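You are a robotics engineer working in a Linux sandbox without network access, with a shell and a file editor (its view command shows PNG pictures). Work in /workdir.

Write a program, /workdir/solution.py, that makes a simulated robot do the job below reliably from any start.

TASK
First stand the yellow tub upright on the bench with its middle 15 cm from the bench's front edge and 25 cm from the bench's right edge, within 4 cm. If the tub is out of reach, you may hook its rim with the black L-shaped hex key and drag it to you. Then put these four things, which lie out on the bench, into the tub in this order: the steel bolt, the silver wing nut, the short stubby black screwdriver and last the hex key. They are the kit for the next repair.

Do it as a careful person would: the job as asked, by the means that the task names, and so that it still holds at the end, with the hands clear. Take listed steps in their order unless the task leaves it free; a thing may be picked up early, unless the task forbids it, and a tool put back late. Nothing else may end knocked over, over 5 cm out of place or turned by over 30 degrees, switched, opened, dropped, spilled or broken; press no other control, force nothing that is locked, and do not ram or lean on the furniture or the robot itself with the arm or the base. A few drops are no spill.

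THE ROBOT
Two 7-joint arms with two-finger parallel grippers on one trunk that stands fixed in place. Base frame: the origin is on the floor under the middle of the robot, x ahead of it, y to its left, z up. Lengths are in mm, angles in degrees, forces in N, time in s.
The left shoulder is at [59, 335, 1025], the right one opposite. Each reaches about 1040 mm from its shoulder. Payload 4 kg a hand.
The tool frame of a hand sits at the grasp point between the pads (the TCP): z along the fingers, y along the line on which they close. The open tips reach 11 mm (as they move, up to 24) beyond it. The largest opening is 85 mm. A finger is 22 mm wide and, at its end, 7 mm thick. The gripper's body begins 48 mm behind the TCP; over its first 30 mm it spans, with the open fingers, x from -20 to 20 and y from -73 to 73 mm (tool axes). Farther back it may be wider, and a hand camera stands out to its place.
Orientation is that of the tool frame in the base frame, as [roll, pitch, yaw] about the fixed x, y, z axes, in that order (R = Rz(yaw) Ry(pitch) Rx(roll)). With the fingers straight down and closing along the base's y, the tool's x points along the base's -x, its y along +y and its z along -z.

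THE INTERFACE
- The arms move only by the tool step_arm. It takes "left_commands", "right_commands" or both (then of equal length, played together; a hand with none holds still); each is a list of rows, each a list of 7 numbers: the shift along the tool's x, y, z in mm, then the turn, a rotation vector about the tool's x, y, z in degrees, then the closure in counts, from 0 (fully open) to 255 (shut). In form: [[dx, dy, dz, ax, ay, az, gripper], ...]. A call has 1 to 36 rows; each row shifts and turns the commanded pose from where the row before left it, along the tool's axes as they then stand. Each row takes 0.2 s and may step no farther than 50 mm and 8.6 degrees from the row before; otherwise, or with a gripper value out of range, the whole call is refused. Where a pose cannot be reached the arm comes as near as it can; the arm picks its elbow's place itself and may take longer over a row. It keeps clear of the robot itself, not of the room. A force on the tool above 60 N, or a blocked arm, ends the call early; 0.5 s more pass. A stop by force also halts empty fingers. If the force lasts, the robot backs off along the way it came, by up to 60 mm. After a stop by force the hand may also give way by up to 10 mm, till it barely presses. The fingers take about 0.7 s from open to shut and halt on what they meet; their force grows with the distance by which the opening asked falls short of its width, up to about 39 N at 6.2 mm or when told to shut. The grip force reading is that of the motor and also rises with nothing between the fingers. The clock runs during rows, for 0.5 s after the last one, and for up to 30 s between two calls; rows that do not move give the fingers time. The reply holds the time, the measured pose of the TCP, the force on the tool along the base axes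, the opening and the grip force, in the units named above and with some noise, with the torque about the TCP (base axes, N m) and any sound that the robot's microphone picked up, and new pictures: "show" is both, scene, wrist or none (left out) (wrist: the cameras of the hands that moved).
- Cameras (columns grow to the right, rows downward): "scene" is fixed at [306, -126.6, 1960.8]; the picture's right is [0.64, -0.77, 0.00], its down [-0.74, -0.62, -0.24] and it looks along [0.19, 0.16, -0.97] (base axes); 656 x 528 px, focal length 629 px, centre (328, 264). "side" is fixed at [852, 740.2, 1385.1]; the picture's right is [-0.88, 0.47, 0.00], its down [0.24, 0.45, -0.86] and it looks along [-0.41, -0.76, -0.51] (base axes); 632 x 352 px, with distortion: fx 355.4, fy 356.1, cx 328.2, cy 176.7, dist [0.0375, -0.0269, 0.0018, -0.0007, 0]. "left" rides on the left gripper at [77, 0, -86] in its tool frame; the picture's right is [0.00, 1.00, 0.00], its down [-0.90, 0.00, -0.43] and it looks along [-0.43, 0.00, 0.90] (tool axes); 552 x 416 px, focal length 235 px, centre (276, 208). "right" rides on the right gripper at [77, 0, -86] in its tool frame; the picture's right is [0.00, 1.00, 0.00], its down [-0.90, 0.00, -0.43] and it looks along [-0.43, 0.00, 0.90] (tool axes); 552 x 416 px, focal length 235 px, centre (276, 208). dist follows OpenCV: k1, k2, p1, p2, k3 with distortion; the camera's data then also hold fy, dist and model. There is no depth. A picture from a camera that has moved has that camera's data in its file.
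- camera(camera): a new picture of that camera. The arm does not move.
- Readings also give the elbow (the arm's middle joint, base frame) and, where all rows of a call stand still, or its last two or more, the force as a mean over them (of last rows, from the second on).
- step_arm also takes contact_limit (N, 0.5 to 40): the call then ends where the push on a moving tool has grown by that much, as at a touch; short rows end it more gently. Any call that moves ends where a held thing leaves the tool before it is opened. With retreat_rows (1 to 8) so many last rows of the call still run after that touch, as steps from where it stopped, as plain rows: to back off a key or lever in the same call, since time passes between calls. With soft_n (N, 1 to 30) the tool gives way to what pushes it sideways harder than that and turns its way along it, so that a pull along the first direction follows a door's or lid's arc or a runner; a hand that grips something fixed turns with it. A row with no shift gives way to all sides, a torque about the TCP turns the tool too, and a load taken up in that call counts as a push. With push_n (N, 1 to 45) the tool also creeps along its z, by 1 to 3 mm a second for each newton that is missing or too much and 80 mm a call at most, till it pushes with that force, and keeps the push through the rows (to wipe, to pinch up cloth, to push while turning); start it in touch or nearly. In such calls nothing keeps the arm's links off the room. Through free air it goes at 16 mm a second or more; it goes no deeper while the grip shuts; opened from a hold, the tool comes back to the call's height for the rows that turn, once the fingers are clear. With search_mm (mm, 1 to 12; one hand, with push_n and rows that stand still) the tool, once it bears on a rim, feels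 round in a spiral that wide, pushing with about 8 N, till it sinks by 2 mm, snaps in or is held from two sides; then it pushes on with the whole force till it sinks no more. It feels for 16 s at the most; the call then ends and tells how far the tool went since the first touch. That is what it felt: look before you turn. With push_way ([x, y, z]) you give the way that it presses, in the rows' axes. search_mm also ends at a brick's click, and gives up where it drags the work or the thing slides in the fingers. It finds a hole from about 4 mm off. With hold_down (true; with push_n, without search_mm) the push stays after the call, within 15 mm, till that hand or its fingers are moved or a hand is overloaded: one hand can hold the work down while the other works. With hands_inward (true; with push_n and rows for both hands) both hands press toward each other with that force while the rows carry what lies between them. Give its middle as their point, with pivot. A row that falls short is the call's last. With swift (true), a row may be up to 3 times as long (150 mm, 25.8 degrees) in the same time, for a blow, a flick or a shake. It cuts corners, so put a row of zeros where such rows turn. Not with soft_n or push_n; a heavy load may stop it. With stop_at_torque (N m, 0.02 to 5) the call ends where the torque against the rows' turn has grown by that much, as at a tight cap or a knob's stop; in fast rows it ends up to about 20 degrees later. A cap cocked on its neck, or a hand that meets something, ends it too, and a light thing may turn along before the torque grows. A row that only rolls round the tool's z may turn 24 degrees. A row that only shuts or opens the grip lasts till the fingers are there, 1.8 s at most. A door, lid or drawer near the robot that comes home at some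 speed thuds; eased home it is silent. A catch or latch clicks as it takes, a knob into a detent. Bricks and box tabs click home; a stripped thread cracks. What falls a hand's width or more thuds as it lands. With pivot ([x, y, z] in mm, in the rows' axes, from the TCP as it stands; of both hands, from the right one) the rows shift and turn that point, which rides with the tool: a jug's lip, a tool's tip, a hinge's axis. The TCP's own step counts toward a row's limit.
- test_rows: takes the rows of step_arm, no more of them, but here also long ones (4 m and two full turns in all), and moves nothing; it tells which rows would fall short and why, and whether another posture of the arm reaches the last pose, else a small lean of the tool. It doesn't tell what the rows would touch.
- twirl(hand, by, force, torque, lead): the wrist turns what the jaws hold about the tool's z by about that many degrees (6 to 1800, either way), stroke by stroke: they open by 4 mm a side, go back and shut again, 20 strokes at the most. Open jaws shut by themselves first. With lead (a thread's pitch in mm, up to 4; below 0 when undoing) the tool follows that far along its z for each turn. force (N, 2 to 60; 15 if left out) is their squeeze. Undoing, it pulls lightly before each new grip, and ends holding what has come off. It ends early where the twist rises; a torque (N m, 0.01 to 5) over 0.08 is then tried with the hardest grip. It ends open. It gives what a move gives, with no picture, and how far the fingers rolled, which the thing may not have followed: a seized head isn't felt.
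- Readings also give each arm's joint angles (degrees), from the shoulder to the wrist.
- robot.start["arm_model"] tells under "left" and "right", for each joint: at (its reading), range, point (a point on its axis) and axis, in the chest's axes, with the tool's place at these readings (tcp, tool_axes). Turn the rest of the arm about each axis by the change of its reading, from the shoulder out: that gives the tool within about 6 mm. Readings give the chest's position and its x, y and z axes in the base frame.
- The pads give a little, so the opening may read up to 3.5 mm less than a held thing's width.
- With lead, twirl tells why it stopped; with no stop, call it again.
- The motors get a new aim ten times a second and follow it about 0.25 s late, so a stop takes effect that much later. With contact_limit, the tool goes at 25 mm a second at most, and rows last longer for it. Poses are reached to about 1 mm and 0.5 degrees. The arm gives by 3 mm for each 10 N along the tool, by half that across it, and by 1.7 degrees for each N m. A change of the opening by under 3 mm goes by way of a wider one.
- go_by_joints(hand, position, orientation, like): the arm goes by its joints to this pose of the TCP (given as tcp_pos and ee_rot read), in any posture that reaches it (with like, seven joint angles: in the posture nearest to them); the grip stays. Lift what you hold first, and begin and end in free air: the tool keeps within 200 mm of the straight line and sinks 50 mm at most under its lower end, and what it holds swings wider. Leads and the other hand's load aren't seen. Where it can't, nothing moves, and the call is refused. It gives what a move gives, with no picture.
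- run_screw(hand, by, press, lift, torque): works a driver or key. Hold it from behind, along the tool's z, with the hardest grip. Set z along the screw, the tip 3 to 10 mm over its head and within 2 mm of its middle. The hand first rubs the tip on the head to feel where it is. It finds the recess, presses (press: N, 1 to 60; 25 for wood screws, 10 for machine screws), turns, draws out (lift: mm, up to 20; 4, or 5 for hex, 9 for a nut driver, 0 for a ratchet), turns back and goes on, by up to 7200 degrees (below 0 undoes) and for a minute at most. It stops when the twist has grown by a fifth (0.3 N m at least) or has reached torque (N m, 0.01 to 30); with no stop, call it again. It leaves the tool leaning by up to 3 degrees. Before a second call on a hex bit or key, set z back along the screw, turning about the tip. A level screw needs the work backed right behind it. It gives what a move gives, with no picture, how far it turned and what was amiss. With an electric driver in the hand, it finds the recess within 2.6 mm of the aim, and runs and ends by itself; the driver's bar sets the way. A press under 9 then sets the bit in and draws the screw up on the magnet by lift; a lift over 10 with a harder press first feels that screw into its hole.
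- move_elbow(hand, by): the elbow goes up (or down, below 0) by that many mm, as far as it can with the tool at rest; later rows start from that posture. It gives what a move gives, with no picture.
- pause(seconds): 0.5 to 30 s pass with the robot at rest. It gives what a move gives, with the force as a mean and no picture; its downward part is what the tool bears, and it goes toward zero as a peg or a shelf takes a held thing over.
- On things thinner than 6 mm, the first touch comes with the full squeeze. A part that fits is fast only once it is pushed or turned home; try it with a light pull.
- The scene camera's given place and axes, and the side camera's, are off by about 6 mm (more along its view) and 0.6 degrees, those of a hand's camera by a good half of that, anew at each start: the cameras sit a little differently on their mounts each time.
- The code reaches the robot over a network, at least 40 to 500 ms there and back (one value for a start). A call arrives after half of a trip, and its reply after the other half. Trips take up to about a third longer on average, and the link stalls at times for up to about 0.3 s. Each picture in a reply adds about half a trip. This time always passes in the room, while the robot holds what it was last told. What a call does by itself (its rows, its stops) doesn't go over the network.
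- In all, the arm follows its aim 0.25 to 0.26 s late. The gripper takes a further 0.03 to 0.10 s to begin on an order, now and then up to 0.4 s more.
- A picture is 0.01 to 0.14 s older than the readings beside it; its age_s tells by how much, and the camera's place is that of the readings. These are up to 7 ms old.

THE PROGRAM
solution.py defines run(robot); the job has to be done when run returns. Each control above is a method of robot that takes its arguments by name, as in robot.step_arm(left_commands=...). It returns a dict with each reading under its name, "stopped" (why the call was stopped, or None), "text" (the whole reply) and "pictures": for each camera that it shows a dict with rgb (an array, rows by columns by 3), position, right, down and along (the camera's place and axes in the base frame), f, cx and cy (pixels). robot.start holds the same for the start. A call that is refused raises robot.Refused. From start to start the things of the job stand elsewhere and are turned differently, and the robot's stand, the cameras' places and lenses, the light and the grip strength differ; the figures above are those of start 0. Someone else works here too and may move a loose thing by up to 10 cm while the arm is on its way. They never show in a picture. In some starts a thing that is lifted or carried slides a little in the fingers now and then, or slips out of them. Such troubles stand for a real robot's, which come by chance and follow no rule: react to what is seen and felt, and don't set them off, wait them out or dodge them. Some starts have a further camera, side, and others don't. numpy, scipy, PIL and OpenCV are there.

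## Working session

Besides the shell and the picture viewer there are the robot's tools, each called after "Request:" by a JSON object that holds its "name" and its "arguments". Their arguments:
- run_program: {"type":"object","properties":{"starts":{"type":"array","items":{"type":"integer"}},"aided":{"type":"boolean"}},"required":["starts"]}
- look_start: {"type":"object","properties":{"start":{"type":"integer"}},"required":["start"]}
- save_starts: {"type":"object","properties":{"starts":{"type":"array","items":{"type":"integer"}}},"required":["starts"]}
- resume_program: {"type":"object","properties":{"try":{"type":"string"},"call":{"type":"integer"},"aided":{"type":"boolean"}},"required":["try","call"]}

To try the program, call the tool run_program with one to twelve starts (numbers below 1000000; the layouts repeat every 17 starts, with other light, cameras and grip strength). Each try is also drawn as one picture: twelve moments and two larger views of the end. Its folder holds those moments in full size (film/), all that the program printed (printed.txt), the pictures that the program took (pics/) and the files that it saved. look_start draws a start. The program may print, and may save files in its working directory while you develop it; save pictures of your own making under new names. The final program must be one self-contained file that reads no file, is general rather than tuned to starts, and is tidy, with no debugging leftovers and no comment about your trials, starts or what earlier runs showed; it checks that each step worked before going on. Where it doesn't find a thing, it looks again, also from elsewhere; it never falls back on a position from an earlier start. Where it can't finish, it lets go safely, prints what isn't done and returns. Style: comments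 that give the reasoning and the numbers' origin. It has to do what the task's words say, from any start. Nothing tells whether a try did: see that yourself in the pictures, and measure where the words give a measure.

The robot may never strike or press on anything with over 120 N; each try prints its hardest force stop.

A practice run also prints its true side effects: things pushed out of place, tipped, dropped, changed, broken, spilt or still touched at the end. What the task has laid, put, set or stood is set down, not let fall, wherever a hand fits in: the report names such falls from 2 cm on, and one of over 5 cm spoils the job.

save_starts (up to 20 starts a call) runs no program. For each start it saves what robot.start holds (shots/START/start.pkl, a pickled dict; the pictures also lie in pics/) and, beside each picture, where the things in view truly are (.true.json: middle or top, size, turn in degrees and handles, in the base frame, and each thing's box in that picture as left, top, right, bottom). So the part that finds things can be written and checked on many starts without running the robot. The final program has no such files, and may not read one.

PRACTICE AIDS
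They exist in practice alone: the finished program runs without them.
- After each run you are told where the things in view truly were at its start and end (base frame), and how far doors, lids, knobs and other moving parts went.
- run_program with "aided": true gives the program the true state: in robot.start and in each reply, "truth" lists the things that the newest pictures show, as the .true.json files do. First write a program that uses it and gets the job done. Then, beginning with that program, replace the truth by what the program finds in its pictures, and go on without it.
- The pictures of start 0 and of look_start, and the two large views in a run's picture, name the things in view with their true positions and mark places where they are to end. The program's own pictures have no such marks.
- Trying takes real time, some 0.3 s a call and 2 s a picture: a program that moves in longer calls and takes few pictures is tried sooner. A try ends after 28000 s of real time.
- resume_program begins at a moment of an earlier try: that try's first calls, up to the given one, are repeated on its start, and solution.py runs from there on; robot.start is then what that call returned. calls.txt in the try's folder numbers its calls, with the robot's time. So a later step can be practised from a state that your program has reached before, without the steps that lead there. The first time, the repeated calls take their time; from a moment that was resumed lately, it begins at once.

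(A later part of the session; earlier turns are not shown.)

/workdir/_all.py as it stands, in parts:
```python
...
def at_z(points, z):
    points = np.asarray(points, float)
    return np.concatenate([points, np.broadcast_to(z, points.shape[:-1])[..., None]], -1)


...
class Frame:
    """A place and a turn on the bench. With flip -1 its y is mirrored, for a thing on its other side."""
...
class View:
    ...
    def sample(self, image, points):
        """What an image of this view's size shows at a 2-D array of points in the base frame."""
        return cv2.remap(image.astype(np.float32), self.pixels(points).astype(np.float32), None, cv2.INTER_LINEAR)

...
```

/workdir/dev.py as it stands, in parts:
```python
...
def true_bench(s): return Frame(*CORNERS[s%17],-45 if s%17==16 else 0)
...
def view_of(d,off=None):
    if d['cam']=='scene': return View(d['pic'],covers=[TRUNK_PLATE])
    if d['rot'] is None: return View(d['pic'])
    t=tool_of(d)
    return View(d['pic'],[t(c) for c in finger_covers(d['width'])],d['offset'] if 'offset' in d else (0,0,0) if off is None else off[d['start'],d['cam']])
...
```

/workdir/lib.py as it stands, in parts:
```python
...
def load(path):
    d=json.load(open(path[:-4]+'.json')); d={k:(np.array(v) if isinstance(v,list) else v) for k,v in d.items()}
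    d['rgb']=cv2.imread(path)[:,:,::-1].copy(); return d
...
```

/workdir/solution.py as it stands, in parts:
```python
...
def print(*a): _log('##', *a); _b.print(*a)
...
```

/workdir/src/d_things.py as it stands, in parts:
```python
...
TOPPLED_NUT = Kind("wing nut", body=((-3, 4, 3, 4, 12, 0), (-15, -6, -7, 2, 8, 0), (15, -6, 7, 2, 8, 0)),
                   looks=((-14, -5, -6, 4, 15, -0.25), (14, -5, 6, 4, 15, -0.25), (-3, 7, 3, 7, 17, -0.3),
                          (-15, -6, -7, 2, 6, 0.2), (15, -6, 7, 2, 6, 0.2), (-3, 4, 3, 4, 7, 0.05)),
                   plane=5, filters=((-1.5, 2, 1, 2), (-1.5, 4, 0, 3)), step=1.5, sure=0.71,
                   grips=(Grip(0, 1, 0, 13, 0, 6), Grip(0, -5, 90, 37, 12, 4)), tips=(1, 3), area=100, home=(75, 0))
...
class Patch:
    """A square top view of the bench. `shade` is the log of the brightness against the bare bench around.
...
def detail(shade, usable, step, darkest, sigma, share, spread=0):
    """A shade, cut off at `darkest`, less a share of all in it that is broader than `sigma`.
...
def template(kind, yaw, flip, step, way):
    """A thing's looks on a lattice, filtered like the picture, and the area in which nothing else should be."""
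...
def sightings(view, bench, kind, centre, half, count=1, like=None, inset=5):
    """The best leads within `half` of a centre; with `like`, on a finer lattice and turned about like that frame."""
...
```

```bash
cd /workdir; cat src/h_job.py; cat build.py; cat harness.txt; cat hook_e.py
```

```text
# ---------------------------------------------------------------------------------------------- the job

# Points in the bench's frame to look down on; each look covers a square of 340 mm.
CORNER_LOOKS = ((130, 110), (330, 130))
FURTHER_LOOKS = ((370, 350), (150, 350), (150, 600), (370, 600))
WIDE_SEARCH = [(x, y) for y in (30, 240, 460, 680, 900) for x in (60, 250, 440)]
FAR, CLOSE = 330, 235  # the camera's distance for a search, and the least that keeps the hand at travelling height


class Job:
    def __init__(self, robot):
        self.robot = robot
        self.hands = [Hand(robot, side) for side in SHOULDERS]
        self.bench = self.tub = None
        self.scene_offset = np.zeros(3)
        self.clutter = np.zeros(MAP.shape[:2], np.float32)
        self.contents = np.zeros(TUB_CELLS.shape[:2], bool)
        self.leads = {kind: [] for kind in KIT}  # the best first
        self.failed_grasps = []
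        self.tub_is_level = self.tub_stands = False
        self.to_pack = list(KIT)
        self.over_tub = False  # whether the next thing was over the tub when it left the fingers
        self.tub_shifts = 0

    def heights(self, clutter):
        """A map of the clutter with the tub and the drawers added."""
        heights = with_tub(clutter, self.tub, self.contents)
        heights[self.bench.to_local(MAP)[..., 0] > DRAWERS] = 400
        return heights

    def park(self, but=None):
        for hand in self.hands:
            if hand is not but:
                hand.park()

    # ------------------------------------------------------------------ looking

    def scene(self):
        view = View(self.robot.camera(camera="scene")["pictures"]["scene"], [TRUNK_PLATE])
        view.eye += self.scene_offset
        return view

    def look_at(self, place, height, span):
        """A view of a place from the hand that suits it best, or None if neither can get there."""
        options = [(viewpoint(hand.side, at_z(place, BENCH_Z + height), span), hand) for hand in self.hands]
        options = [(found[0] + 2 * hand.parked, found[1], hand) for found, hand in options if found]
        if not options:
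            return None
        _, pose, hand = min(options, key=lambda option: option[0])
        self.park(but=hand)
        hand.travel(pose)
        hand.open_to(OPEN)
        view = hand.look()
        if self.bench:
            note_clutter(self.clutter, view, self.bench, place, 0.6 * span)
        return view

    def sweep(self, places):
        """Views from afar of those of some places that are in reach, as (view, place)."""
        return [(view, place) for place in places if (view := self.look_at(place, 0, FAR))]

    def spot_tub(self):
        """The tub as the scene camera sees it, and that view. If the parked hands hide it, they go farther back."""
        self.park()
        tub, misfit = fit_tub(view := self.scene())
        if misfit > 6:  # two of that camera's pixels are 4 mm
            for hand in self.hands:
                hand.travel(replace(hand.pose, x=80, y=hand.pose.y * 1.25, yaw=hand.pose.yaw * 1.8))
            tub, misfit = fit_tub(view := self.scene())
        if tub is None:
            raise Unfinished("the tub is nowhere to be seen")
        return tub, view

    def survey(self):
        """Finds the bench, the tub and leads to the things.

        The scene camera suggests corners, and a hand's camera tells which one is real and where exactly.
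        """
        spotted, scene = self.spot_tub()
        checked = []
        for guess in guess_corners(scene, spotted.xy):
            looks = self.sweep(guess.to_base(CORNER_LOOKS))
            if len(looks) == len(CORNER_LOOKS):
                checked.append((*refine_corner([view for view, _ in looks], guess), looks))
                if checked[-1][1] > 100:  # other edges at the bench's height add up to less than that
                    break
        bench, support, looks = max(checked, key=lambda check: check[1], default=(None, 0, []))
        if support < 60:
            raise Setback("the bench's edges are not clear")
        looks += self.sweep(bench.to_base(FURTHER_LOOKS))
        self.bench, _ = refine_corner([view for view, _ in looks], bench)
        for view, place in looks:
            note_clutter(self.clutter, view, self.bench, place, 0.6 * FAR)
        for kind in KIT:
            self.note_leads(kind, looks)
        self.tub = spotted
        self.look_into_tub()
        if distance(self.tub.xy, spotted.xy) < 40:  # more would not be the scene camera's error
            self.scene_offset[:2] = self.tub.xy - spotted.xy

    def note_leads(self, kind, looks):
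        found = [lead for view, place in looks for lead in leads_in(view, self.bench, kind, place, 170, 2)]
        leads = []
        for lead in sorted(found, key=lambda lead: -lead.margin):
            # From afar a true likeness can be 0.2 short of sure. Parts of other jobs lie under the drawers.
            in_range = lead.margin > -0.25 and self.bench.to_local(lead.frame.xy)[0] < DRAWERS - 70
            if in_range and all(distance(lead.frame.xy, other.frame.xy) > 50 for other in leads):
                leads.append(lead)
        self.leads[kind] = leads[:5]

    def look_into_tub(self):
        """Measures the tub's frame and its contents from above its middle, following it if it was moved."""
        for _ in range(4):
            view = self.look_at(self.tub.xy, TUB_HEIGHT / 2, CLOSE + 15)
            if view is None:
                raise Unfinished("the tub is out of reach")
            tub, misfit = fit_tub(view)
            if tub is None:
                self.tub, _ = self.spot_tub()
            elif distance(tub.xy, self.tub.xy) > 30 or misfit > ASKEW_MISFIT:
                self.tub = tub
            else:
                self.tub, self.tub_is_level = with_notch_ahead(view, tub), misfit < LEVEL_MISFIT
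                self.contents = tub_contents(view, self.tub)
                return
        raise Setback("the tub was not seen standing upright")

    def examine(self, kind, place):
        """The best lead to a thing round a place, seen from right above it; None if that is out of reach."""
        for _ in range(3):
            view = self.look_at(place, kind.plane, CLOSE)
            if view is None:
                return None
            lead = max(leads_in(view, self.bench, kind, place, 120, 1), key=lambda lead: lead.margin)
            if distance(lead.frame.xy, place) < 35 or lead.margin < -0.2:
                break
            place = lead.frame.xy
        # A thing at the very edge shows best with the floor beyond taken in, unless something dark stands there.
        fits = [sightings(view, self.bench, lead.kind, lead.frame.xy, 5, 1, lead.frame, inset)[0] for inset in (5, -25)]
        lead = max(fits, key=lambda fit: fit.likeness)
        frame = replace(lead.frame, yaw=wing_direction(view, lead.frame)) if lead.kind is NUT else lead.frame
        # Each grasp that has failed there adds to the doubt that it is the thing at all.
        failures = sum(distance(frame.xy, grasp.position) < 40 for grasp in self.failed_grasps)
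        return Lead(lead.likeness - 0.02 * failures, lead.kind, frame)

    def find(self, kind):
        """The best lead to a thing, or None. If none of the old ones is surely it, the whole bench is searched."""
        examined = []
        for afresh in (False, True):
            if afresh:
                self.note_leads(kind, self.sweep(self.bench.to_base(WIDE_SEARCH)))
            while self.leads[kind]:
                lead = self.examine(kind, self.leads[kind].pop(0).frame.xy)
                if lead and lead.margin > 0:
                    return lead
                if lead and lead.margin > -DOUBT:
                    examined.append(lead)
        return max(examined, key=lambda lead: lead.margin, default=None)

    # ------------------------------------------------------------------ handling

    def untried(self, plans):
        """Grasps in order of cost, with those like one that has failed put back."""
        def repeats(grasp):
            return sum(distance(grasp.position, failed.position) < 12 and abs(wrap(grasp.yaw - failed.yaw)) < 30
                       for failed in self.failed_grasps)

        return sorted((replace(plan, cost=plan.cost + 6 * repeats(plan.grasp)) for plan in plans),
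                      key=lambda plan: plan.cost)

    def approach(self, plan, z):
        """Comes down on a grasp as far as z. The opening is set high up, and the lowering stops at a touch."""
        self.park(but=plan.hand)
        self.failed_grasps.append(plan.grasp)  # until it has worked
        plan.hand.travel(plan.grasp.at(TRAVEL_Z))
        plan.hand.open_to(plan.opening)
        if plan.hand.lower(plan.grasp.at(z)) > 4:
            raise Setback("the fingers met something on the way down")

    def things_near(self, place):
        """A close look at each thing to be packed that may be in the way of a tub at a place, or of a hand on it."""
        leads = {kind: self.examine(kind, lead.frame.xy) for kind in self.to_pack for lead in self.leads[kind][:1]
                 if distance(lead.frame.xy, place) < 240}
        return {kind: lead for kind, lead in leads.items() if lead and lead.margin > -DOUBT}

    def move_tub(self):
        """Stands the tub at its goal, first clearing a thing of the kit away if that leaves no room for it."""
        goal = self.bench.to_base(GOAL)
        near = self.things_near(goal)
        things = np.vstack([np.empty((0, 3))] + [lead.frame.to_base(underside(lead.kind)) for lead in near.values()])
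        places = tub_places(self.bench, self.clutter, things)
        if not places:
            if not near:
                raise Unfinished("something that is not of the kit lies at the tub's place")
            return self.fetch(min(near, key=lambda kind: distance(near[kind].frame.xy, goal)), into_tub=False)
        plan = plan_tub(self.untried(tub_grasps(self.hands, self.tub, self.heights(self.clutter))), self.tub, places)
        if plan is None:
            raise Unfinished("no hand can take the tub to its place")
        hand = plan.hand
        self.approach(plan, plan.grasp.z)
        if not tub_is_seen_at(hand.look(), self.tub):
            raise Setback("the tub is no longer where it was")
        hand.grip(plan.load)
        self.failed_grasps.pop()
        held = plan.grasp.frame.to_local(self.tub.xy), self.tub.yaw - plan.grasp.yaw
        try:
            # Held by one wall it hangs askew by 7 mm, and it may slide down by as much as it was lifted before.
            hand.carry(carrying_way(hand, plan.release, self.bench, self.clutter, lift=12, clearance=24))
            # The touch ends the way down. If the tub stood askew it is held up to 25 mm deeper than planned.
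            hand.set_down(plan.release.at(plan.release.z - 25))
        finally:
            self.tub = Frame(*hand.pose.frame.to_base(held[0]), hand.pose.yaw + held[1])

    def may_shift_tub(self):
        """Whether the tub, although at its goal, may be stood afresh once more. That must not go on for ever."""
        self.tub_shifts += 1
        return self.tub_shifts <= 4

    def plan_fetch(self, kind, thing, others):
        """The best of the likeliest grasps once the way into the tub is counted in; None if there is no grasp."""
        # If need be the safety margins are given up, and the fingers' sense of touch has to do.
        for clutter in (others, cv2.erode(others, disc(2))):
            heights = self.heights(clutter)
            grasps = self.untried(thing_grasps(self.hands, kind, thing, heights))
            if grasps:
                return min((with_release(plan, kind, self.tub, heights) for plan in grasps[:8]),
                           key=lambda plan: plan.cost)
        return None

    def pick_up(self, kind, thing, plan):
        """Grips a thing, after a last look from 25 mm above the grasp in case it was moved meanwhile."""
        self.approach(plan, plan.grasp.z + 25)
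        view = plan.hand.look()
        here, nearby = (sightings(view, self.bench, kind, thing.xy, half, like=thing)[0].likeness for half in (5, 100))
        if here < max(0.25, 0.75 * nearby):
            raise Setback(f"the {kind.name} is no longer where it was")
        if plan.hand.lower(plan.grasp.at(plan.grasp.z - 1)) > kind.tips[1] - kind.tips[0] + 3:
            raise Setback("the fingers met something on the way down")
        if tub_has_left(self.scene(), self.tub):
            raise Setback("the tub is no longer where it was")
        plan.hand.grip(plan.load)
        self.failed_grasps.pop()

    def deliver(self, plan, into_tub):
        """Sets a held thing down in the tub. Failing that it goes back on the bench, to be taken afresh."""
        def carry_to(goal):
            # The lift alone clears the bolt and the nut, in case they are not on the map.
            hand.carry(carrying_way(hand, goal, self.bench, heights, lift=22, clearance=12))

        hand, heights = plan.hand, self.heights(self.clutter)
        try:
            if into_tub and plan.release:
                carry_to(plan.release)
                if not tub_is_seen_at(hand.look(), self.tub):
                    raise Setback("the tub is no longer where it was")
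                hand.set_down(plan.release, plan.highest)
        finally:
            if hand.load:
                spot = free_spot(hand, self.bench, heights)
                carry_to(spot)
                hand.set_down(spot)

    def fetch(self, kind, into_tub=True):
        """Takes a thing from the bench into the tub, or else to a place that suits that better."""
        lead = self.find(kind)
        if lead is None and self.over_tub and into_tub:
            return self.tick_off()  # it lies under or on what was in the tub before
        self.over_tub = False
        if lead is None:
            raise Unfinished(f"the {kind.name} is nowhere to be seen")
        self.leads[kind].insert(0, lead)
        others = without(self.clutter, lead.kind, lead.frame)
        plan = self.plan_fetch(lead.kind, lead.frame, others)
        if plan is None and self.may_shift_tub():
            return self.move_tub()
        if plan is None:
            raise Unfinished(f"there is no room for the fingers at the {kind.name}")
        self.pick_up(lead.kind, lead.frame, plan)
        self.clutter = others
        try:
            self.deliver(plan, into_tub)
        finally:
            last_held = plan.hand.pose.frame
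            self.leads[kind].insert(0, replace(lead, frame=last_held))
            self.over_tub = into_tub and (np.abs(self.tub.to_local(last_held.xy)) < TUB_OUTSIDE + 20).all()

    # ------------------------------------------------------------------ the loop

    def tick_off(self):
        print(f"The {self.to_pack.pop(0).name} is in the tub.")
        self.over_tub = False

    def step(self):
        """Looks at the tub, does the first thing that is still open, and tells whether all is done."""
        if self.tub is None:
            self.survey()
        else:
            covered = self.contents.sum()
            self.look_into_tub()
            if self.over_tub and self.contents.sum() - covered > self.to_pack[0].area:
                self.tick_off()
        self.tub_stands = distance(self.tub.xy, self.bench.to_base(GOAL)) < GOAL_SLACK
        if not self.tub_stands or (not self.tub_is_level and self.may_shift_tub()):
            self.move_tub()
        elif self.to_pack:
            self.fetch(self.to_pack[0])
        else:
            self.park()
            return not tub_has_left(self.scene(), self.tub)
        return False

    def let_go(self):
        for hand in self.hands:
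            hand.let_go()

    def run(self):
        for _ in range(30):  # six steps are needed; the rest is for setbacks
            try:
                self.let_go()
                if self.step():
                    return
            except Setback as setback:
                print(f"Looking again, because {setback}.")
        raise Unfinished("there were too many setbacks")


def run(robot):
    job = Job(robot)
    try:
        job.run()
        print("The tub stands at its place with the kit in it.")
    except (Unfinished, robot.Refused) as reason:
        open_steps = ["standing the tub"] * (not job.tub_stands) + [f"packing the {kind.name}" for kind in job.to_pack]
        print(f"Not done, because {reason}: {', '.join(open_steps) or 'the last check'}.")
        for finish in (job.let_go, job.park):
            try:
                finish()
            except (Setback, robot.Refused) as setback:
                print(f"While clearing the hands, {setback}.")
import glob,sys
s=''.join(open(f).read() for f in sorted(glob.glob('/workdir/src/*.py')))
if sys.argv[1]=='dev':
    h=open('/workdir/harness.txt').read()
    if len(sys.argv)>2: h=h.replace('_run = run',open(sys.argv[2]).read()+'\n_run = run')
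    s+=h
open('/workdir/solution.py','w').write(s); compile(s,'solution.py','exec'); print(len(s.splitlines()),'lines')


# ================================================================ development harness (not in the final file)
import pickle as _pk, time as _t, traceback as _tb, builtins as _b
_LOG = open('log.txt', 'w'); _DATA = []; _S = dict(time=0, truth={}, label='', r=None)
_WATCH = ('parts tub', 'bolt', 'wing nut', 'stubby screwdriver', 'large hex key', 'pencil', 'fan plug', 'marker')
def _f(x):
    if isinstance(x, (float, np.floating)): return f'{x:.2f}' if abs(x) < 2 else f'{x:.0f}' if abs(x) > 30 else f'{x:.1f}'
    if isinstance(x, Kind): return x.name
    if isinstance(x, Hand): return x.side
    if isinstance(x, Lead): return f'[{x.likeness:.2f}{"t" if x.kind is TOPPLED_NUT else ""} {_f(x.frame)}]'
    if isinstance(x, Frame): return f'F({x.x:.0f},{x.y:.0f},{wrap(x.yaw):.0f}{",m" if x.flip<0 else ""})'
    if isinstance(x, Pose): return f'P({x.x:.0f},{x.y:.0f},{x.z:.1f}|{wrap(x.yaw):.0f},{x.tilt:.0f},{x.roll:.0f})'
    if isinstance(x, Plan): return f'Plan({x.cost:.1f} {x.hand.side} {_f(x.grasp)} open {x.opening} w {x.load.width} -> {_f(x.release)})'
    if isinstance(x, Load): return f'Load({x.width})'
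    if isinstance(x, np.ndarray): return _f(x.tolist()) if x.size < 5 else '.'
    if isinstance(x, (list, tuple)): return '[' + ' '.join(map(_f, x)) + ']' if len(x) < 6 else f'[{len(x)}]'
    if x is None or isinstance(x, (int, str, bool, np.bool_, np.integer)): return str(x)
    return '.'
def _log(*a): _b.print(f"{_S['time']:6.1f}", *a, file=_LOG, flush=True)
def print(*a): _log('##', *a); _b.print(*a)
class _Robot:
    def __init__(s, r): s.r = r; s.start = r.start; s.Refused = r.Refused; s.note(r.start)
    def note(s, r):
        _S['time'] = r.get('time', _S['time']); T = _S['truth']
        for t in r.get('truth', []) or []:
            if not t.get('centre') or t['centre'][2] > 980: continue
            o = T.get(t['name'])
            if t['name'] in _WATCH and (o is None or np.linalg.norm(np.subtract(t['centre'], o['centre'])) > 2.5 or abs(wrap(t.get('yaw', 0) - o.get('yaw', 0))) > 4):
                _log('      TRUTH', t['name'], [int(c) for c in t['centre']], t.get('yaw'), 'tilt', t.get('tilt'), t.get('foot_top_z'))
                T[t['name']] = t
            elif o is None or t['name'] not in _WATCH: T[t['name']] = t
            _S.setdefault('now', {})[t['name']] = t
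        _S.setdefault('last', {}).update({k: v for k, v in r.items() if k.startswith(('left_', 'right_'))}); L = _S['last']
        for k, p in (r.get('pictures') or {}).items():
            if k != 'side': _DATA.append(dict(label=_S['label'], time=_S['time'], cam=k, pic=p, truth=dict(_S.get('now', {})), width=L.get(k + '_gripper_width'), tcp=L.get(k + '_tcp_pos'), rot=L.get(k + '_ee_rot')))
        extra = [l for l in r['text'].split('\n') if l and not l.startswith(('time', 'left_', 'right_', 'chest', 'left joints', 'right joints', 'pictures', 'taken'))]
        if extra and r is not s.start: _log('      REPLY', [e[:150] if 'changed by as much' not in e else 'touch' for e in extra])
        return r
    def camera(s, **k):
        r = s.note(s.r.camera(**k)); _log('      pic', len(_DATA) - 1, k['camera']); return r
    def step_arm(s, **k):
        r = s.note(s.r.step_arm(**k))
        for side in ('left', 'right'):
            j = r[side + '_joint angles']
            if side + '_commands' in k and (_S.get('joints') or abs(j[2]) > 70 or abs(j[0]) > 130): _log('      JOINTS', side, [int(a) for a in j], [int(a) for a in r[side + '_tcp_pos']], [int(a) for a in r[side + '_elbow']])
        return r
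    def go_by_joints(s, **k):
        r = s.note(s.r.go_by_joints(**k)); _log('      GO_BY_JOINTS', k['hand'], [int(a) for a in k['like']], '->', [int(a) for a in r[k['hand'] + '_joint angles']], [int(a) for a in r[k['hand'] + '_tcp_pos']]); return r
    def test_rows(s, **k): return s.r.test_rows(**k)
    def move_elbow(s, **k): return s.note(s.r.move_elbow(**k))
def _wrap(owner, name, before=False):
    fn = owner[name] if isinstance(owner, dict) else getattr(owner, name)
    def w(*a, **k):
        args = ' '.join(x for x in map(_f, a) if x != '.')
        if before: _log(name, args); old = _S['label']; _S['label'] = name + ' ' + args[:12]
        try: r = fn(*a, **k)
        finally:
            if before: _S['label'] = old
        more = ''
        if name == 'fit_tub': _S['misfit'] = r[1]
        if name == 'look_into_tub': more = f'{_f(a[0].tub)} area {a[0].contents.sum()}'; r = _S.get('misfit')
        if name in ('grip', 'lower', 'carry', 'set_down'): h = a[0]; more = f'{_f(h.pose)} w {h.width} F {h.reading[h.side+"_wrist_force"]}'
        if name == 'examine' and r is not None:
            t = _S.get('now', {}).get({'screwdriver': 'stubby screwdriver', 'hex key': 'large hex key'}.get(a[1].name, a[1].name))
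            if t:
                c = r.frame.to_base([0, 17.5]) if a[1] is KEY else r.frame.xy; m = 1 if a[1].turns == 360 else 2
                more = f"ERR {a[1].name} {_f(Frame(*t['centre'][:2], t['yaw']).to_local(c))} {wrap(m * (r.frame.yaw - t['yaw'])) / m:.0f} tilt {t['tilt']}"
        if name == 'look_into_tub' and 'parts tub' in _S.get('now', {}):
            t = _S['now']['parts tub']; more += f" ERR {distance(t['centre'], a[0].tub.xy):.1f} {wrap(a[0].tub.yaw + 90 - t['yaw']):.0f} at {_f(a[0].bench.to_local(a[0].tub.xy))}"
        if name in ('tub_is_seen_at', 'tub_has_left'):
            o = tub_outline(a[0]); more = f'n {len(o)} ' + (_f(np.percentile(overshoot(a[0], o, a[1]), [10, 50, 90])) if len(o) else '')
        if name == 'note_leads': _log('      leads', a[1].name, _f(a[0].leads[a[1]]))
        if name == 'carrying_way':
            P = np.array([p.position for p in r]); d = P[-1, :2] - P[0, :2]; n = np.array([-d[1], d[0]]) / max(np.linalg.norm(d), 1)
            more = f"WAY bend {np.abs((P[:, :2] - P[0, :2]) @ n).max():.0f} lifts {'/'.join(f'{v}x{len(list(g))}' for v, g in itertools.groupby((P[:, 2] - a[0].load.rest_z).round().astype(int)))}"
        _log('  ' + name, '' if before else args, '=>', _f(r), more); return r
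    if isinstance(owner, dict): owner[name] = w
    else: setattr(owner, name, w)
for _n in ('fit_tub', 'refine_corner', 'guess_corners', 'plan_tub', 'tub_is_seen_at', 'tub_has_left', 'free_spot', 'carrying_way'): _wrap(globals(), _n)
for _n in ('look_into_tub', 'examine', 'survey', 'move_tub', 'fetch', 'note_leads'): _wrap(Job, _n, True)
for _n in ('plan_fetch',): _wrap(Job, _n)
_wrap(Hand, 'set_down', True)
for _n in ('lower', 'grip', 'carry'): _wrap(Hand, _n)
_sg = sightings
def sightings(view, bench, kind, centre, half, count=1, like=None, inset=5):
    r = _sg(view, bench, kind, centre, half, count, like, inset)
    if count == 1: _log('      sight', kind.name, half, _f(r[0]))
    return r
_lk = Hand.look
def _look(s):
    v = _lk(s); _DATA[-1]['offset'] = s.offset; return v
Hand.look = _look
_run = run
def run(robot):
    t0 = _t.time()
    #HOOK
    try: _run(_Robot(robot))
    except Exception: _log(_tb.format_exc()); raise
    finally:
        _log('real', _t.time() - t0, 'cpu', _t.process_time()); _pk.dump(_DATA, open('data.pkl', 'wb'))

_orig_e = run; _carry = Hand.carry; _J = []; _N = {}
_init = Job.__init__
def _i(s, r): _init(s, r); _J.append(s); _J.append(np.random.default_rng(int(r.start['left_tcp_pos'][0] * 10)))
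Job.__init__ = _i
def _c(h, way):
    J, rng = _J; kind = J.to_pack[0] if J.to_pack else None
    if h.load.width == 3 or _N.get(kind, 0) >= 3: return _carry(h, way)
    com = [(np.abs(J.tub.to_local(p.frame.to_base(h.load.points[:, :2].mean(0)))) - TUB_INSIDE - 1.5).max() for p in way]
    zone = [i for i, g in enumerate(com) if -22 < g < 18 and i > 0]
    if not zone: return _carry(h, way)
    _N[kind] = _N.get(kind, 0) + 1; i = int(rng.choice(zone))
    h.move_freely(way[:1], step=12); h.move_freely(way[1:i + 1] or way[:1], step=25)
    w = h.width; h.load = None; h.open_to(w + 7); h.play([np.zeros(6)] * 4); h.withdraw(); J.look_at(J.tub.xy, 35, FAR)
    t = _S['now'][{'screwdriver': 'stubby screwdriver', 'hex key': 'large hex key'}.get(kind.name, kind.name)]
    _log('## DROP', kind.name, f'gap {com[i]:.0f}', '->', _f(J.tub.to_local(t['centre'][:2])), t['centre'][2], 'tilt', t['tilt'], t['foot_top_z'], 'pic', len(_DATA) - 1)
    h.travel(way[i].at(TRAVEL_Z)) if h.parked is False else None
    h.reading = dict(h.reading); h.reading[h.side + '_tcp_pos'] = list(way[i].at(TRAVEL_Z).position) if h.parked else h.reading[h.side + '_tcp_pos']
    raise Setback('forced slip')
def _c2(h, way):
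    J = _J[0]; keep = J.hands; 
    try:
        J.hands = [h]; return _c(h, way)
    finally: J.hands = keep
Hand.carry = _c2
```

```bash
cd /workdir; for s in 61 62 66 68 69 70; do echo "=== $s"; grep -E "^ *[0-9.]+ ##" runs/021_start$s/log.txt | cut -c1-170; done
```

```text
=== 61
 185.6 ## DROP bolt gap -2 -> [49 33] 810.0 tilt 120 [793.0, 826.0] pic 18
 196.3 ## Looking again, because forced slip.
 200.1 ## The bolt is in the tub.
 221.0 ## Looking again, because the wing nut is no longer where it was.
 279.4 ## DROP wing nut gap 7 -> [51 109] 805.0 tilt 114 [796.0, 815.0] pic 27
 282.9 ## Looking again, because forced slip.
 571.1 ## DROP wing nut gap -11 -> [49 32] 814.0 tilt 0 [804.0, 823.0] pic 61
 575.0 ## Looking again, because forced slip.
 578.5 ## The wing nut is in the tub.
 630.3 ## DROP screwdriver gap 4 -> [-18.3 -116] 814.0 tilt 78 [788.0, 841.0] pic 66
 633.8 ## Looking again, because forced slip.
 677.9 ## DROP screwdriver gap -14 -> [-24.1 -23.5] 813.0 tilt 154 [781.0, 846.0] pic 72
 681.4 ## Looking again, because forced slip.
 684.3 ## The screwdriver is in the tub.
 728.4 ## DROP hex key gap -20 -> [12.6 18.0] 809.0 tilt 70 [772.0, 847.0] pic 77
 731.9 ## Looking again, because forced slip.
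 733.6 ## The hex key is in the tub.
 739.9 ## The tub stands at its place with the kit in it.
=== 62
 200.0 ## DROP bolt gap -5 -> [-35 -0.29] 813.0 tilt 0 [804.0, 821.0] pic 18
 204.3 ## Looking again, because forced slip.
 207.9 ## The bolt is in the tub.
 254.0 ## DROP wing nut gap 2 -> [-98 -59] 805.0 tilt 114 [796.0, 815.0] pic 23
 258.4 ## Looking again, because forced slip.
 283.5 ## Looking again, because the wing nut is no longer where it was.
 684.4 ## DROP wing nut gap -15 -> [-5.3 -31] 815.0 tilt 34 [804.0, 827.0] pic 66
 688.7 ## Looking again, because forced slip.
 692.0 ## The wing nut is in the tub.
 735.4 ## DROP screwdriver gap 3 -> [67 75] 810.0 tilt 154 [777.0, 842.0] pic 71
 741.3 ## Looking again, because forced slip.
 783.8 ## DROP screwdriver gap -12 -> [14.5 23.9] 818.0 tilt 78 [790.0, 846.0] pic 76
 788.5 ## Looking again, because forced slip.
 792.4 ## The screwdriver is in the tub.
 843.2 ## DROP hex key gap -10 -> [4.0 -17.6] 815.0 tilt 172 [803.0, 827.0] pic 81
 857.0 ## Looking again, because forced slip.
 862.6 ## The hex key is in the tub.
 869.4 ## The tub stands at its place with the kit in it.
=== 66
 170.7 ## DROP bolt gap -17 -> [5.6 13.9] 809.0 tilt 172 [797.0, 822.0] pic 18
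 173.8 ## Looking again, because forced slip.
 176.3 ## The bolt is in the tub.
 221.5 ## DROP wing nut gap 1 -> [-77 11.7] 880.0 tilt 0 [870.0, 889.0] pic 23
 225.4 ## Looking again, because forced slip.
 759.6 ## DROP wing nut gap 14 -> [219 -268] 51.0 tilt 114 [42.0, 61.0] pic 88
 762.6 ## Looking again, because forced slip.
1040.6 ## The wing nut is in the tub.
1088.1 ## DROP screwdriver gap 14 -> [39 101] 810.0 tilt 154 [777.0, 842.0] pic 131
1092.2 ## Looking again, because forced slip.
1130.0 ## DROP screwdriver gap -8 -> [-37 -34] 849.0 tilt 100 [796.0, 902.0] pic 136
1133.1 ## Looking again, because forced slip.
1136.1 ## The screwdriver is in the tub.
1169.0 ## DROP hex key gap 2 -> [-16.0 -22.8] 808.0 tilt 0 [804.0, 811.0] pic 141
1172.1 ## Looking again, because forced slip.
1174.8 ## The hex key is in the tub.
1180.1 ## The tub stands at its place with the kit in it.
=== 68
 118.3 ## Looking again, because the fingers met something on the way down.
 208.1 ## DROP bolt gap -1 -> [-25.8 -134] 806.0 tilt 119 [791.0, 822.0] pic 22
 210.8 ## Looking again, because forced slip.
 259.6 ## DROP bolt gap -16 -> [57 13.1] 811.0 tilt 60 [797.0, 826.0] pic 28
 263.3 ## Looking again, because forced slip.
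 265.4 ## The bolt is in the tub.
 300.5 ## Looking again, because the load slipped out of the fingers.
 352.3 ## DROP wing nut gap 4 -> [20.6 -74] 806.0 tilt 90 [800.0, 812.0] pic 38
 354.6 ## Looking again, because forced slip.
1019.5 ## Not done, because the wing nut is nowhere to be seen: packing the wing nut, packing the screwdriver, packing the hex key.
=== 69
 171.0 ## DROP bolt gap -11 -> [-39 95] 807.0 tilt 60 [793.0, 822.0] pic 18
 175.0 ## Looking again, because forced slip.
 219.3 ## DROP bolt gap -6 -> [20.0 -18.9] 811.0 tilt 60 [797.0, 826.0] pic 24
 223.4 ## Looking again, because forced slip.
 225.9 ## The bolt is in the tub.
 277.3 ## DROP wing nut gap -10 -> [12.0 38] 814.0 tilt 0 [804.0, 823.0] pic 29
 281.5 ## Looking again, because forced slip.
 285.4 ## The wing nut is in the tub.
 332.7 ## DROP screwdriver gap 8 -> [-57 -142] 814.0 tilt 78 [788.0, 841.0] pic 34
 336.0 ## Looking again, because forced slip.
 391.8 ## DROP screwdriver gap -0 -> [7.0 -80] 816.0 tilt 64 [790.0, 843.0] pic 40
 393.9 ## Looking again, because forced slip.
 482.7 ## DROP screwdriver gap 4 -> [7.1 -60] 846.0 tilt 100 [793.0, 898.0] pic 49
 486.5 ## Looking again, because forced slip.
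1252.6 ## Not done, because there is no room for the fingers at the screwdriver: packing the screwdriver, packing the hex key.
=== 70
 201.3 ## DROP bolt gap 7 -> [20.4 -148] 805.0 tilt 172 [793.0, 818.0] pic 18
 206.1 ## Looking again, because forced slip.
 253.5 ## DROP bolt gap -2 -> [41 -130] 806.0 tilt 120 [789.0, 822.0] pic 24
 257.9 ## Looking again, because forced slip.
 307.4 ## DROP bolt gap 15 -> [40 -84] 806.0 tilt 120 [789.0, 822.0] pic 30
 312.2 ## Looking again, because forced slip.
 334.1 ## Looking again, because the bolt is no longer where it was.
 400.8 ## The bolt is in the tub.
 455.1 ## DROP wing nut gap 8 -> [12.6 -110] 810.0 tilt 0 [800.0, 819.0] pic 43
 459.9 ## Looking again, because forced slip.
 532.4 ## DROP wing nut gap -9 -> [50 31] 810.0 tilt 90 [804.0, 816.0] pic 49
 537.4 ## Looking again, because forced slip.
 541.9 ## The wing nut is in the tub.
 589.4 ## DROP screwdriver gap 6 -> [-1.48 165] 809.0 tilt 166 [782.0, 837.0] pic 54
 602.5 ## Looking again, because forced slip.
 661.4 ## DROP screwdriver gap 11 -> [-16.0 194] 810.0 tilt 154 [777.0, 842.0] pic 61
 665.8 ## Looking again, because forced slip.
 716.6 ## DROP screwdriver gap 13 -> [20.3 116] 817.0 tilt 42 [790.0, 844.0] pic 67
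 721.0 ## Looking again, because forced slip.
 778.5 ## The screwdriver is in the tub.
 841.3 ## DROP hex key gap -11 -> [18.7 -40] 826.0 tilt 87 [804.0, 847.0] pic 78
 845.8 ## Looking again, because forced slip.
 848.2 ## The hex key is in the tub.
 855.5 ## The tub stands at its place with the kit in it.
```

```bash
cd /workdir; sed -n '/DROP wing nut gap 4/,$p' runs/021_start68/log.txt | cut -c1-170 | head -70; cat pk.py; python3 pk.py v/a.png 2 1.3 021_start68:38,39,40,41
```

```text
 352.3 ## DROP wing nut gap 4 -> [20.6 -74] 806.0 tilt 90 [800.0, 812.0] pic 38
 354.6 ## Looking again, because forced slip.
 354.6 look_into_tub 
 356.4       pic 39 left
 356.4   fit_tub  => [F(463,-50,0) 1.28] 
 356.4   look_into_tub  => 1.28 F(463,-50,-180) area 554 ERR 0.1 0 at [152 250]
 356.4 fetch wing nut
 356.4 examine wing nut [478 6.9]
 359.7       pic 40 left
 359.7       sight wing nut 120 [0.26 F(577,-50,0)]
 359.7       sight wing nut 120 [0.53t F(441,22,-150)]
 368.2       pic 41 left
 368.2       sight wing nut 120 [0.28 F(424,141,0)]
 368.2       sight wing nut 120 [0.54t F(560,2,0)]
 376.6       pic 42 left
 376.6       sight wing nut 120 [0.26 F(620,103,0)]
 376.6       sight wing nut 120 [0.61t F(444,23,-144)]
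 376.6       sight wing nut 5 [0.65t F(444,23,-146)]
 376.6       sight wing nut 5 [0.65t F(444,23,-146)]
 376.6   examine  => [0.65t F(444,23,-146)] ERR wing nut [1.10 -1.43] 2 tilt 90
 376.6 examine wing nut [500 29.0]
 385.7       pic 43 left
 385.7       sight wing nut 120 [0.28 F(425,142,0)]
 385.7       sight wing nut 120 [0.53t F(533,4,0)]
 394.1       pic 44 left
 394.1       sight wing nut 120 [0.25 F(449,15,0)]
 394.1       sight wing nut 120 [0.58t F(444,24,-144)]
 402.8       pic 45 left
 402.8       sight wing nut 120 [0.27 F(424,141,0)]
 402.8       sight wing nut 120 [0.59t F(563,4,-138)]
 402.8       sight wing nut 5 [0.56t F(558,4,-144)]
 402.8       sight wing nut 5 [0.56t F(558,4,-144)]
 402.8   examine  => [0.56t F(558,4,-144)] ERR wing nut [86 -80] 3 tilt 90
 402.8 examine wing nut [594 371]
 413.4       pic 46 left
 413.4       sight wing nut 120 [0.36 F(613,279,0)]
 413.4       sight wing nut 120 [0.49t F(613,273,-114)]
 413.4       sight wing nut 5 [0.36 F(613,279,0)]
 413.4       sight wing nut 5 [0.36 F(613,279,0)]
 413.4   examine  => [0.36 F(613,279,84)] ERR wing nut [283 121] 51 tilt 90
 413.4 examine wing nut [750 -143]
 427.4       pic 47 right
 427.4       sight wing nut 120 [0.23 F(858,-101,0)]
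 427.4       sight wing nut 120 [0.61t F(869,-158,72)]
 436.1       pic 48 right
 436.1       sight wing nut 120 [0.38 F(920,-228,0)]
 436.1       sight wing nut 120 [0.57t F(958,-163,-168)]
 443.5       pic 49 right
 443.5       sight wing nut 120 [0.34 F(906,-193,0)]
 443.5       sight wing nut 120 [0.64t F(912,-283,-48)]
 443.5       sight wing nut 5 [0.70t F(911,-283,-46)]
 443.5       sight wing nut 5 [0.64t F(907,-286,-54)]
 443.5   examine  => [0.70t F(911,-283,-46)] ERR wing nut [226 -512] -80 tilt 90
 443.5 examine wing nut [617 -132]
 453.9       pic 50 right
 453.9       sight wing nut 120 [0.17 F(553,-17,0)]
 453.9       sight wing nut 120 [0.58t F(547,-25,-108)]
 462.6       pic 51 right
 462.6       sight wing nut 120 [0.20 F(456,24,0)]
 462.6       sight wing nut 120 [0.62t F(446,27,-138)]
 471.1       pic 52 right
 471.1       sight wing nut 120 [0.25 F(425,142,0)]
 471.1       sight wing nut 120 [0.65t F(553,9,156)]
 471.1       sight wing nut 5 [0.59t F(552,7,160)]
 471.1       sight wing nut 5 [0.59t F(552,7,160)]
 471.1   examine  => [0.59t F(552,7,160)] ERR wing nut [83 -74] -52 tilt 90
 471.1 examine wing nut [346 220]
 480.9       pic 53 right
 480.9       sight wing nut 120 [0.23 F(420,145,0)]
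 480.9       sight wing nut 120 [0.38t F(446,297,0)]
import sys,pickle,cv2,numpy as np
out,n,sc=sys.argv[1],int(sys.argv[2]),float(sys.argv[3]); ims=[]
for a in sys.argv[4:]:
    run,idx=a.split(':'); D=pickle.load(open('runs/'+run+'/data.pkl','rb'))
    for i in map(int,idx.split(',')):
        im=cv2.resize(D[i]['pic']['rgb'][:,:,::-1],(int(552*sc),int(416*sc)),interpolation=cv2.INTER_AREA)
        cv2.putText(im,f"{run.split('start')[-1]}:{i} {D[i]['label']}",(5,16),0,0.5,(0,0,255),1); ims.append(im)
while len(ims)%n: ims.append(ims[0]*0)
cv2.imwrite(out,np.vstack([np.hstack(ims[i:i+n]) for i in range(0,len(ims),n)]))
```

View /workdir/v/a.png

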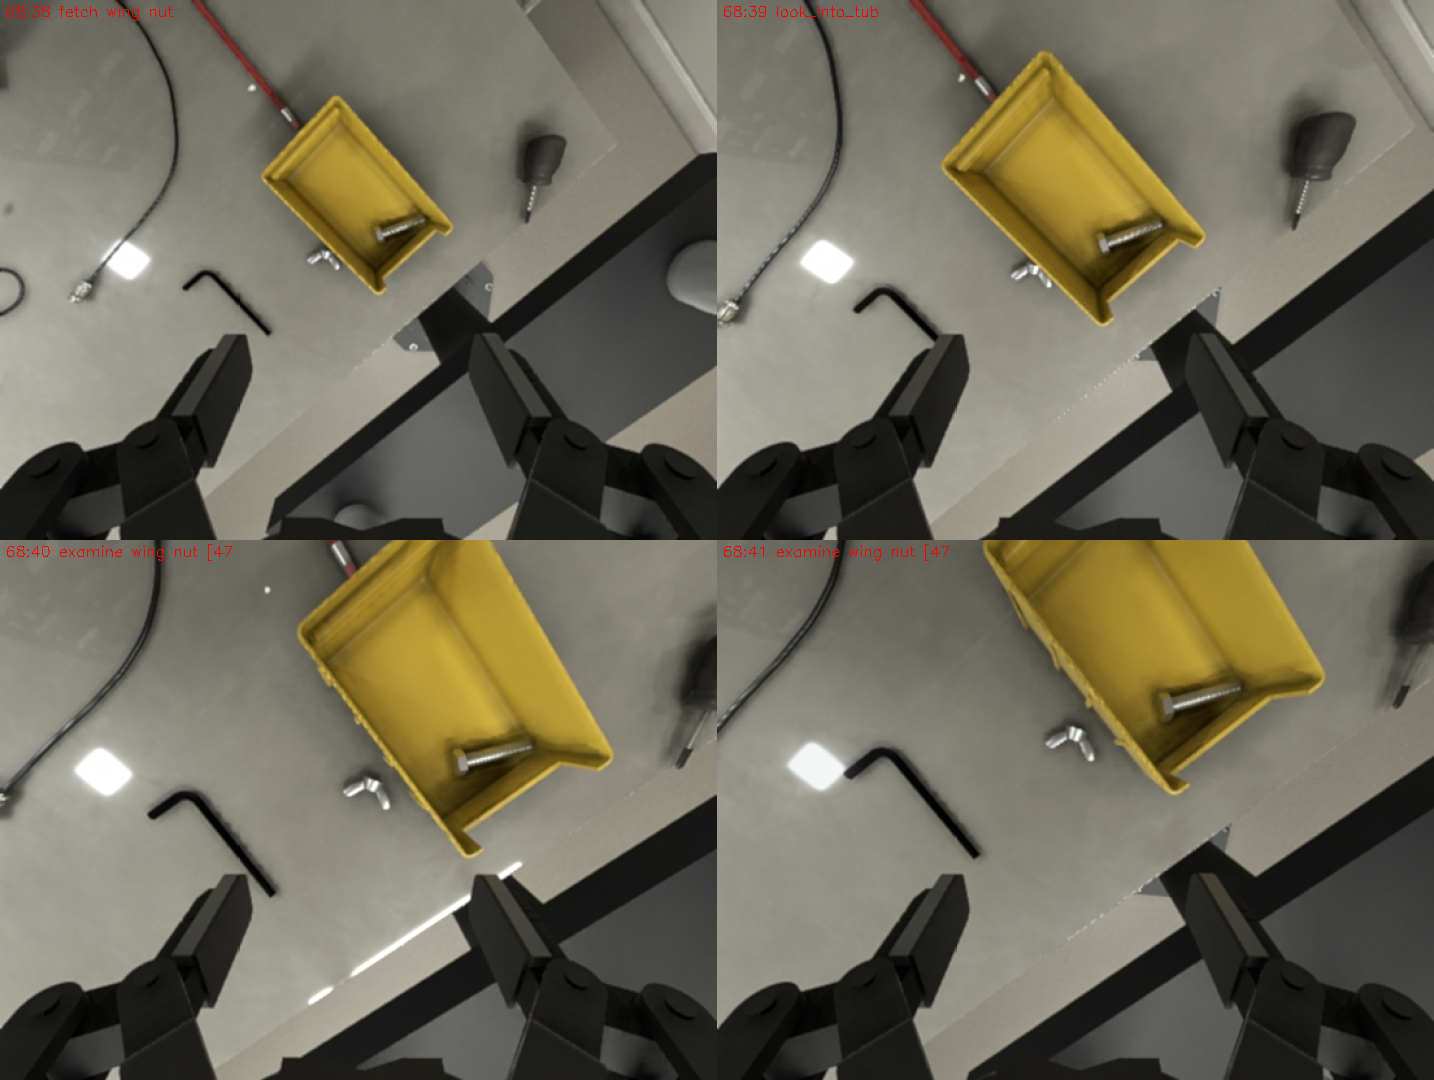

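```bash
cd /workdir; cat dev.py; ls -t t*.py | head -8; grep -l TOPPLED t*.py; cat mkn.py | head -60
```

```text
import glob,pickle,json,numpy as np,cv2,time,sys,re
import lib
_src=''.join(open(f).read() for f in sorted(glob.glob('/workdir/src/*.py')))
open('/workdir/_all.py','w').write(_src)
exec(compile(_src,'/workdir/_all.py','exec'))
def shot(s):
    d=pickle.load(open(f'/workdir/shots/{s}/start.pkl','rb')); th={}
    for f in glob.glob(f'/workdir/shots/{s}/pics/*.true.json'):
        for t in json.load(open(f))['things']:
            if t.get('centre') and t['centre'][2]>980: continue
            th.setdefault(t['name'],t)
    return d,th
CORNERS=[(310,-300)]*3+[(360,-300)]*2+[(410,-300),(410,-250),(360,-350),(360,-350),(360,-300),(410,-300),(310,-300),(360,-350),(410,-300),(360,-250),(360,-350),(78,-502)]
def true_bench(s): return Frame(*CORNERS[s%17],-45 if s%17==16 else 0)
def tool_of(d):
    R=Rotation.from_euler('xyz',d['rot'],degrees=True); p=np.array(d['tcp'])
    return lambda q: R.apply(np.array(q,float))+p
def view_of(d,off=None):
    if d['cam']=='scene': return View(d['pic'],covers=[TRUNK_PLATE])
    if d['rot'] is None: return View(d['pic'])
    t=tool_of(d)
    return View(d['pic'],[t(c) for c in finger_covers(d['width'])],d['offset'] if 'offset' in d else (0,0,0) if off is None else off[d['start'],d['cam']])
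NAMES={'bolt':'bolt','wing nut':'wing nut','screwdriver':'stubby screwdriver','hex key':'large hex key'}
def true_frame(kind,th):
    t=th.get(NAMES[kind.name])
    if t is None: return None
    f=Frame(*t['centre'][:2],t['yaw'])
    if kind is KEY:
        side=int(np.sign((np.array(t['handles'][0][:2])-t['centre'][:2])@unit(t['yaw']+90)))
        f=Frame(*f.to_base([0,17.5*side]),t['yaw'],-side)
    return f
t32.py
t30.py
t31.py
t29.py
t28.py
t27.py
t17.py
t26.py
from dev import *
import types
cv2.setNumThreads(1)
K=replace(NUT,name='t',looks=((-14,-6,-6,3,15,-.3),(14,-6,6,3,15,-.3),(-3,6,3,6,18,-.3),(-15,-7,-7,1,6,.25),(15,-7,7,1,6,.25),(-3,3,3,3,7,.1)),plane=5,filters=((-1.5,2,1,2),),step=1.5,turns=360)
C=[]
def crop(v,b,xy,**k):
    p=Patch(v,b,xy,75,5,1); n=75
    rgb=v.sample(v.rgb,at_z(lattice(xy[0]+np.arange(-40,40),xy[1]+np.arange(-40,40)),805)).clip(0,255).astype(np.uint8)
    s=slice(25,-25); C.append(dict(k,rgb=rgb,h=v.eye[2]-800,l=b.to_local(xy),p=dict(step=1,usable=p.usable[s,s],shade=p.shade[s,s],tint=p.tint[s,s].astype(np.float32))))
for r in sorted(glob.glob('runs/014_*'))+['runs/013_start10','runs/011_start6','runs/011_start16','runs/011_start15','runs/011_start9']:
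    s=int(r.split('start')[1]); b=true_bench(s); seen=[]
    for i,d in enumerate(pickle.load(open(r+'/data.pkl','rb'))):
        if d['cam']=='scene' or 'offset' not in d or d['width']<80: continue
        v=view_of(d); t=d['truth'].get('wing nut'); c=v.on_plane([276,150],800)[:2]
        if t and t['tilt']>20 and 800<t['centre'][2]<812 and distance(c,t['centre'])<130:
            if not any(distance(c,o)<8 for o in seen): crop(v,b,np.array(t['centre'][:2]),true=True,start=s,i=i,yaw=t['yaw'],tilt=t['tilt'])
        elif not any(distance(c,o)<60 for o in seen):
            for sc,m in sightings(v,b,K,c,140,3):
                if sc>0.4 and b.to_local(m.xy)[0]<530 and all(distance(m.xy,d['truth'][n]['centre'])>40 for n in ('wing nut','bolt') if n in d['truth']): crop(v,b,m.xy,true=False,start=s,i=i)
        else: continue
        seen.append(c)
pickle.dump(C,open('candn.pkl','wb')); print(len(C),sum(c['true'] for c in C))
```

```bash
cd /workdir; cat > t33.py <<'E'
from dev import *
D=pickle.load(open('runs/021_start68/data.pkl','rb')); b=true_bench(68)
rows=[]
for i in (40,41,42,44):
    v=view_of(D[i]); xy=np.array([443,23.])
    p=Patch(v,b,xy,75,5,1); s=slice(35,-35)
    rgb=v.sample(v.rgb,at_z(p.points,805)).clip(0,255).astype(np.uint8)[s,s,::-1]
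    K=TOPPLED_NUT; ims=[rgb,(p.shade[s,s]*128+128),p.tint[s,s]*800,p.usable[s,s]*255]
    for w in K.filters:
        ims.append(detail(p.shade,p.usable.astype(np.float32),1,*w)[s,s]*800)
        t,n=template(K,360-146,1,1,w); c=len(t)//2; t=np.pad(t,50)[c+10:c+91,c+10:c+91]; ims.append(t*800)
    ims=[np.clip(a,0,255).astype(np.uint8) for a in ims]; ims=[a if a.ndim==3 else cv2.cvtColor(a,cv2.COLOR_GRAY2BGR) for a in ims]
    rows.append(np.hstack(ims))
    print(i,[round(sightings(v,b,replace(K,filters=(w,)),xy,6,1,Frame(0,0,-146))[0].likeness,2) for w in K.filters])
cv2.imwrite('v/a.png',cv2.resize(np.vstack(rows),None,fx=2.2,fy=2.2,interpolation=cv2.INTER_CUBIC))
E
python3 t33.py
```

```text
40 [0.73, 0.53]
41 [0.73, 0.54]
42 [0.79, 0.53]
44 [0.77, 0.54]
```

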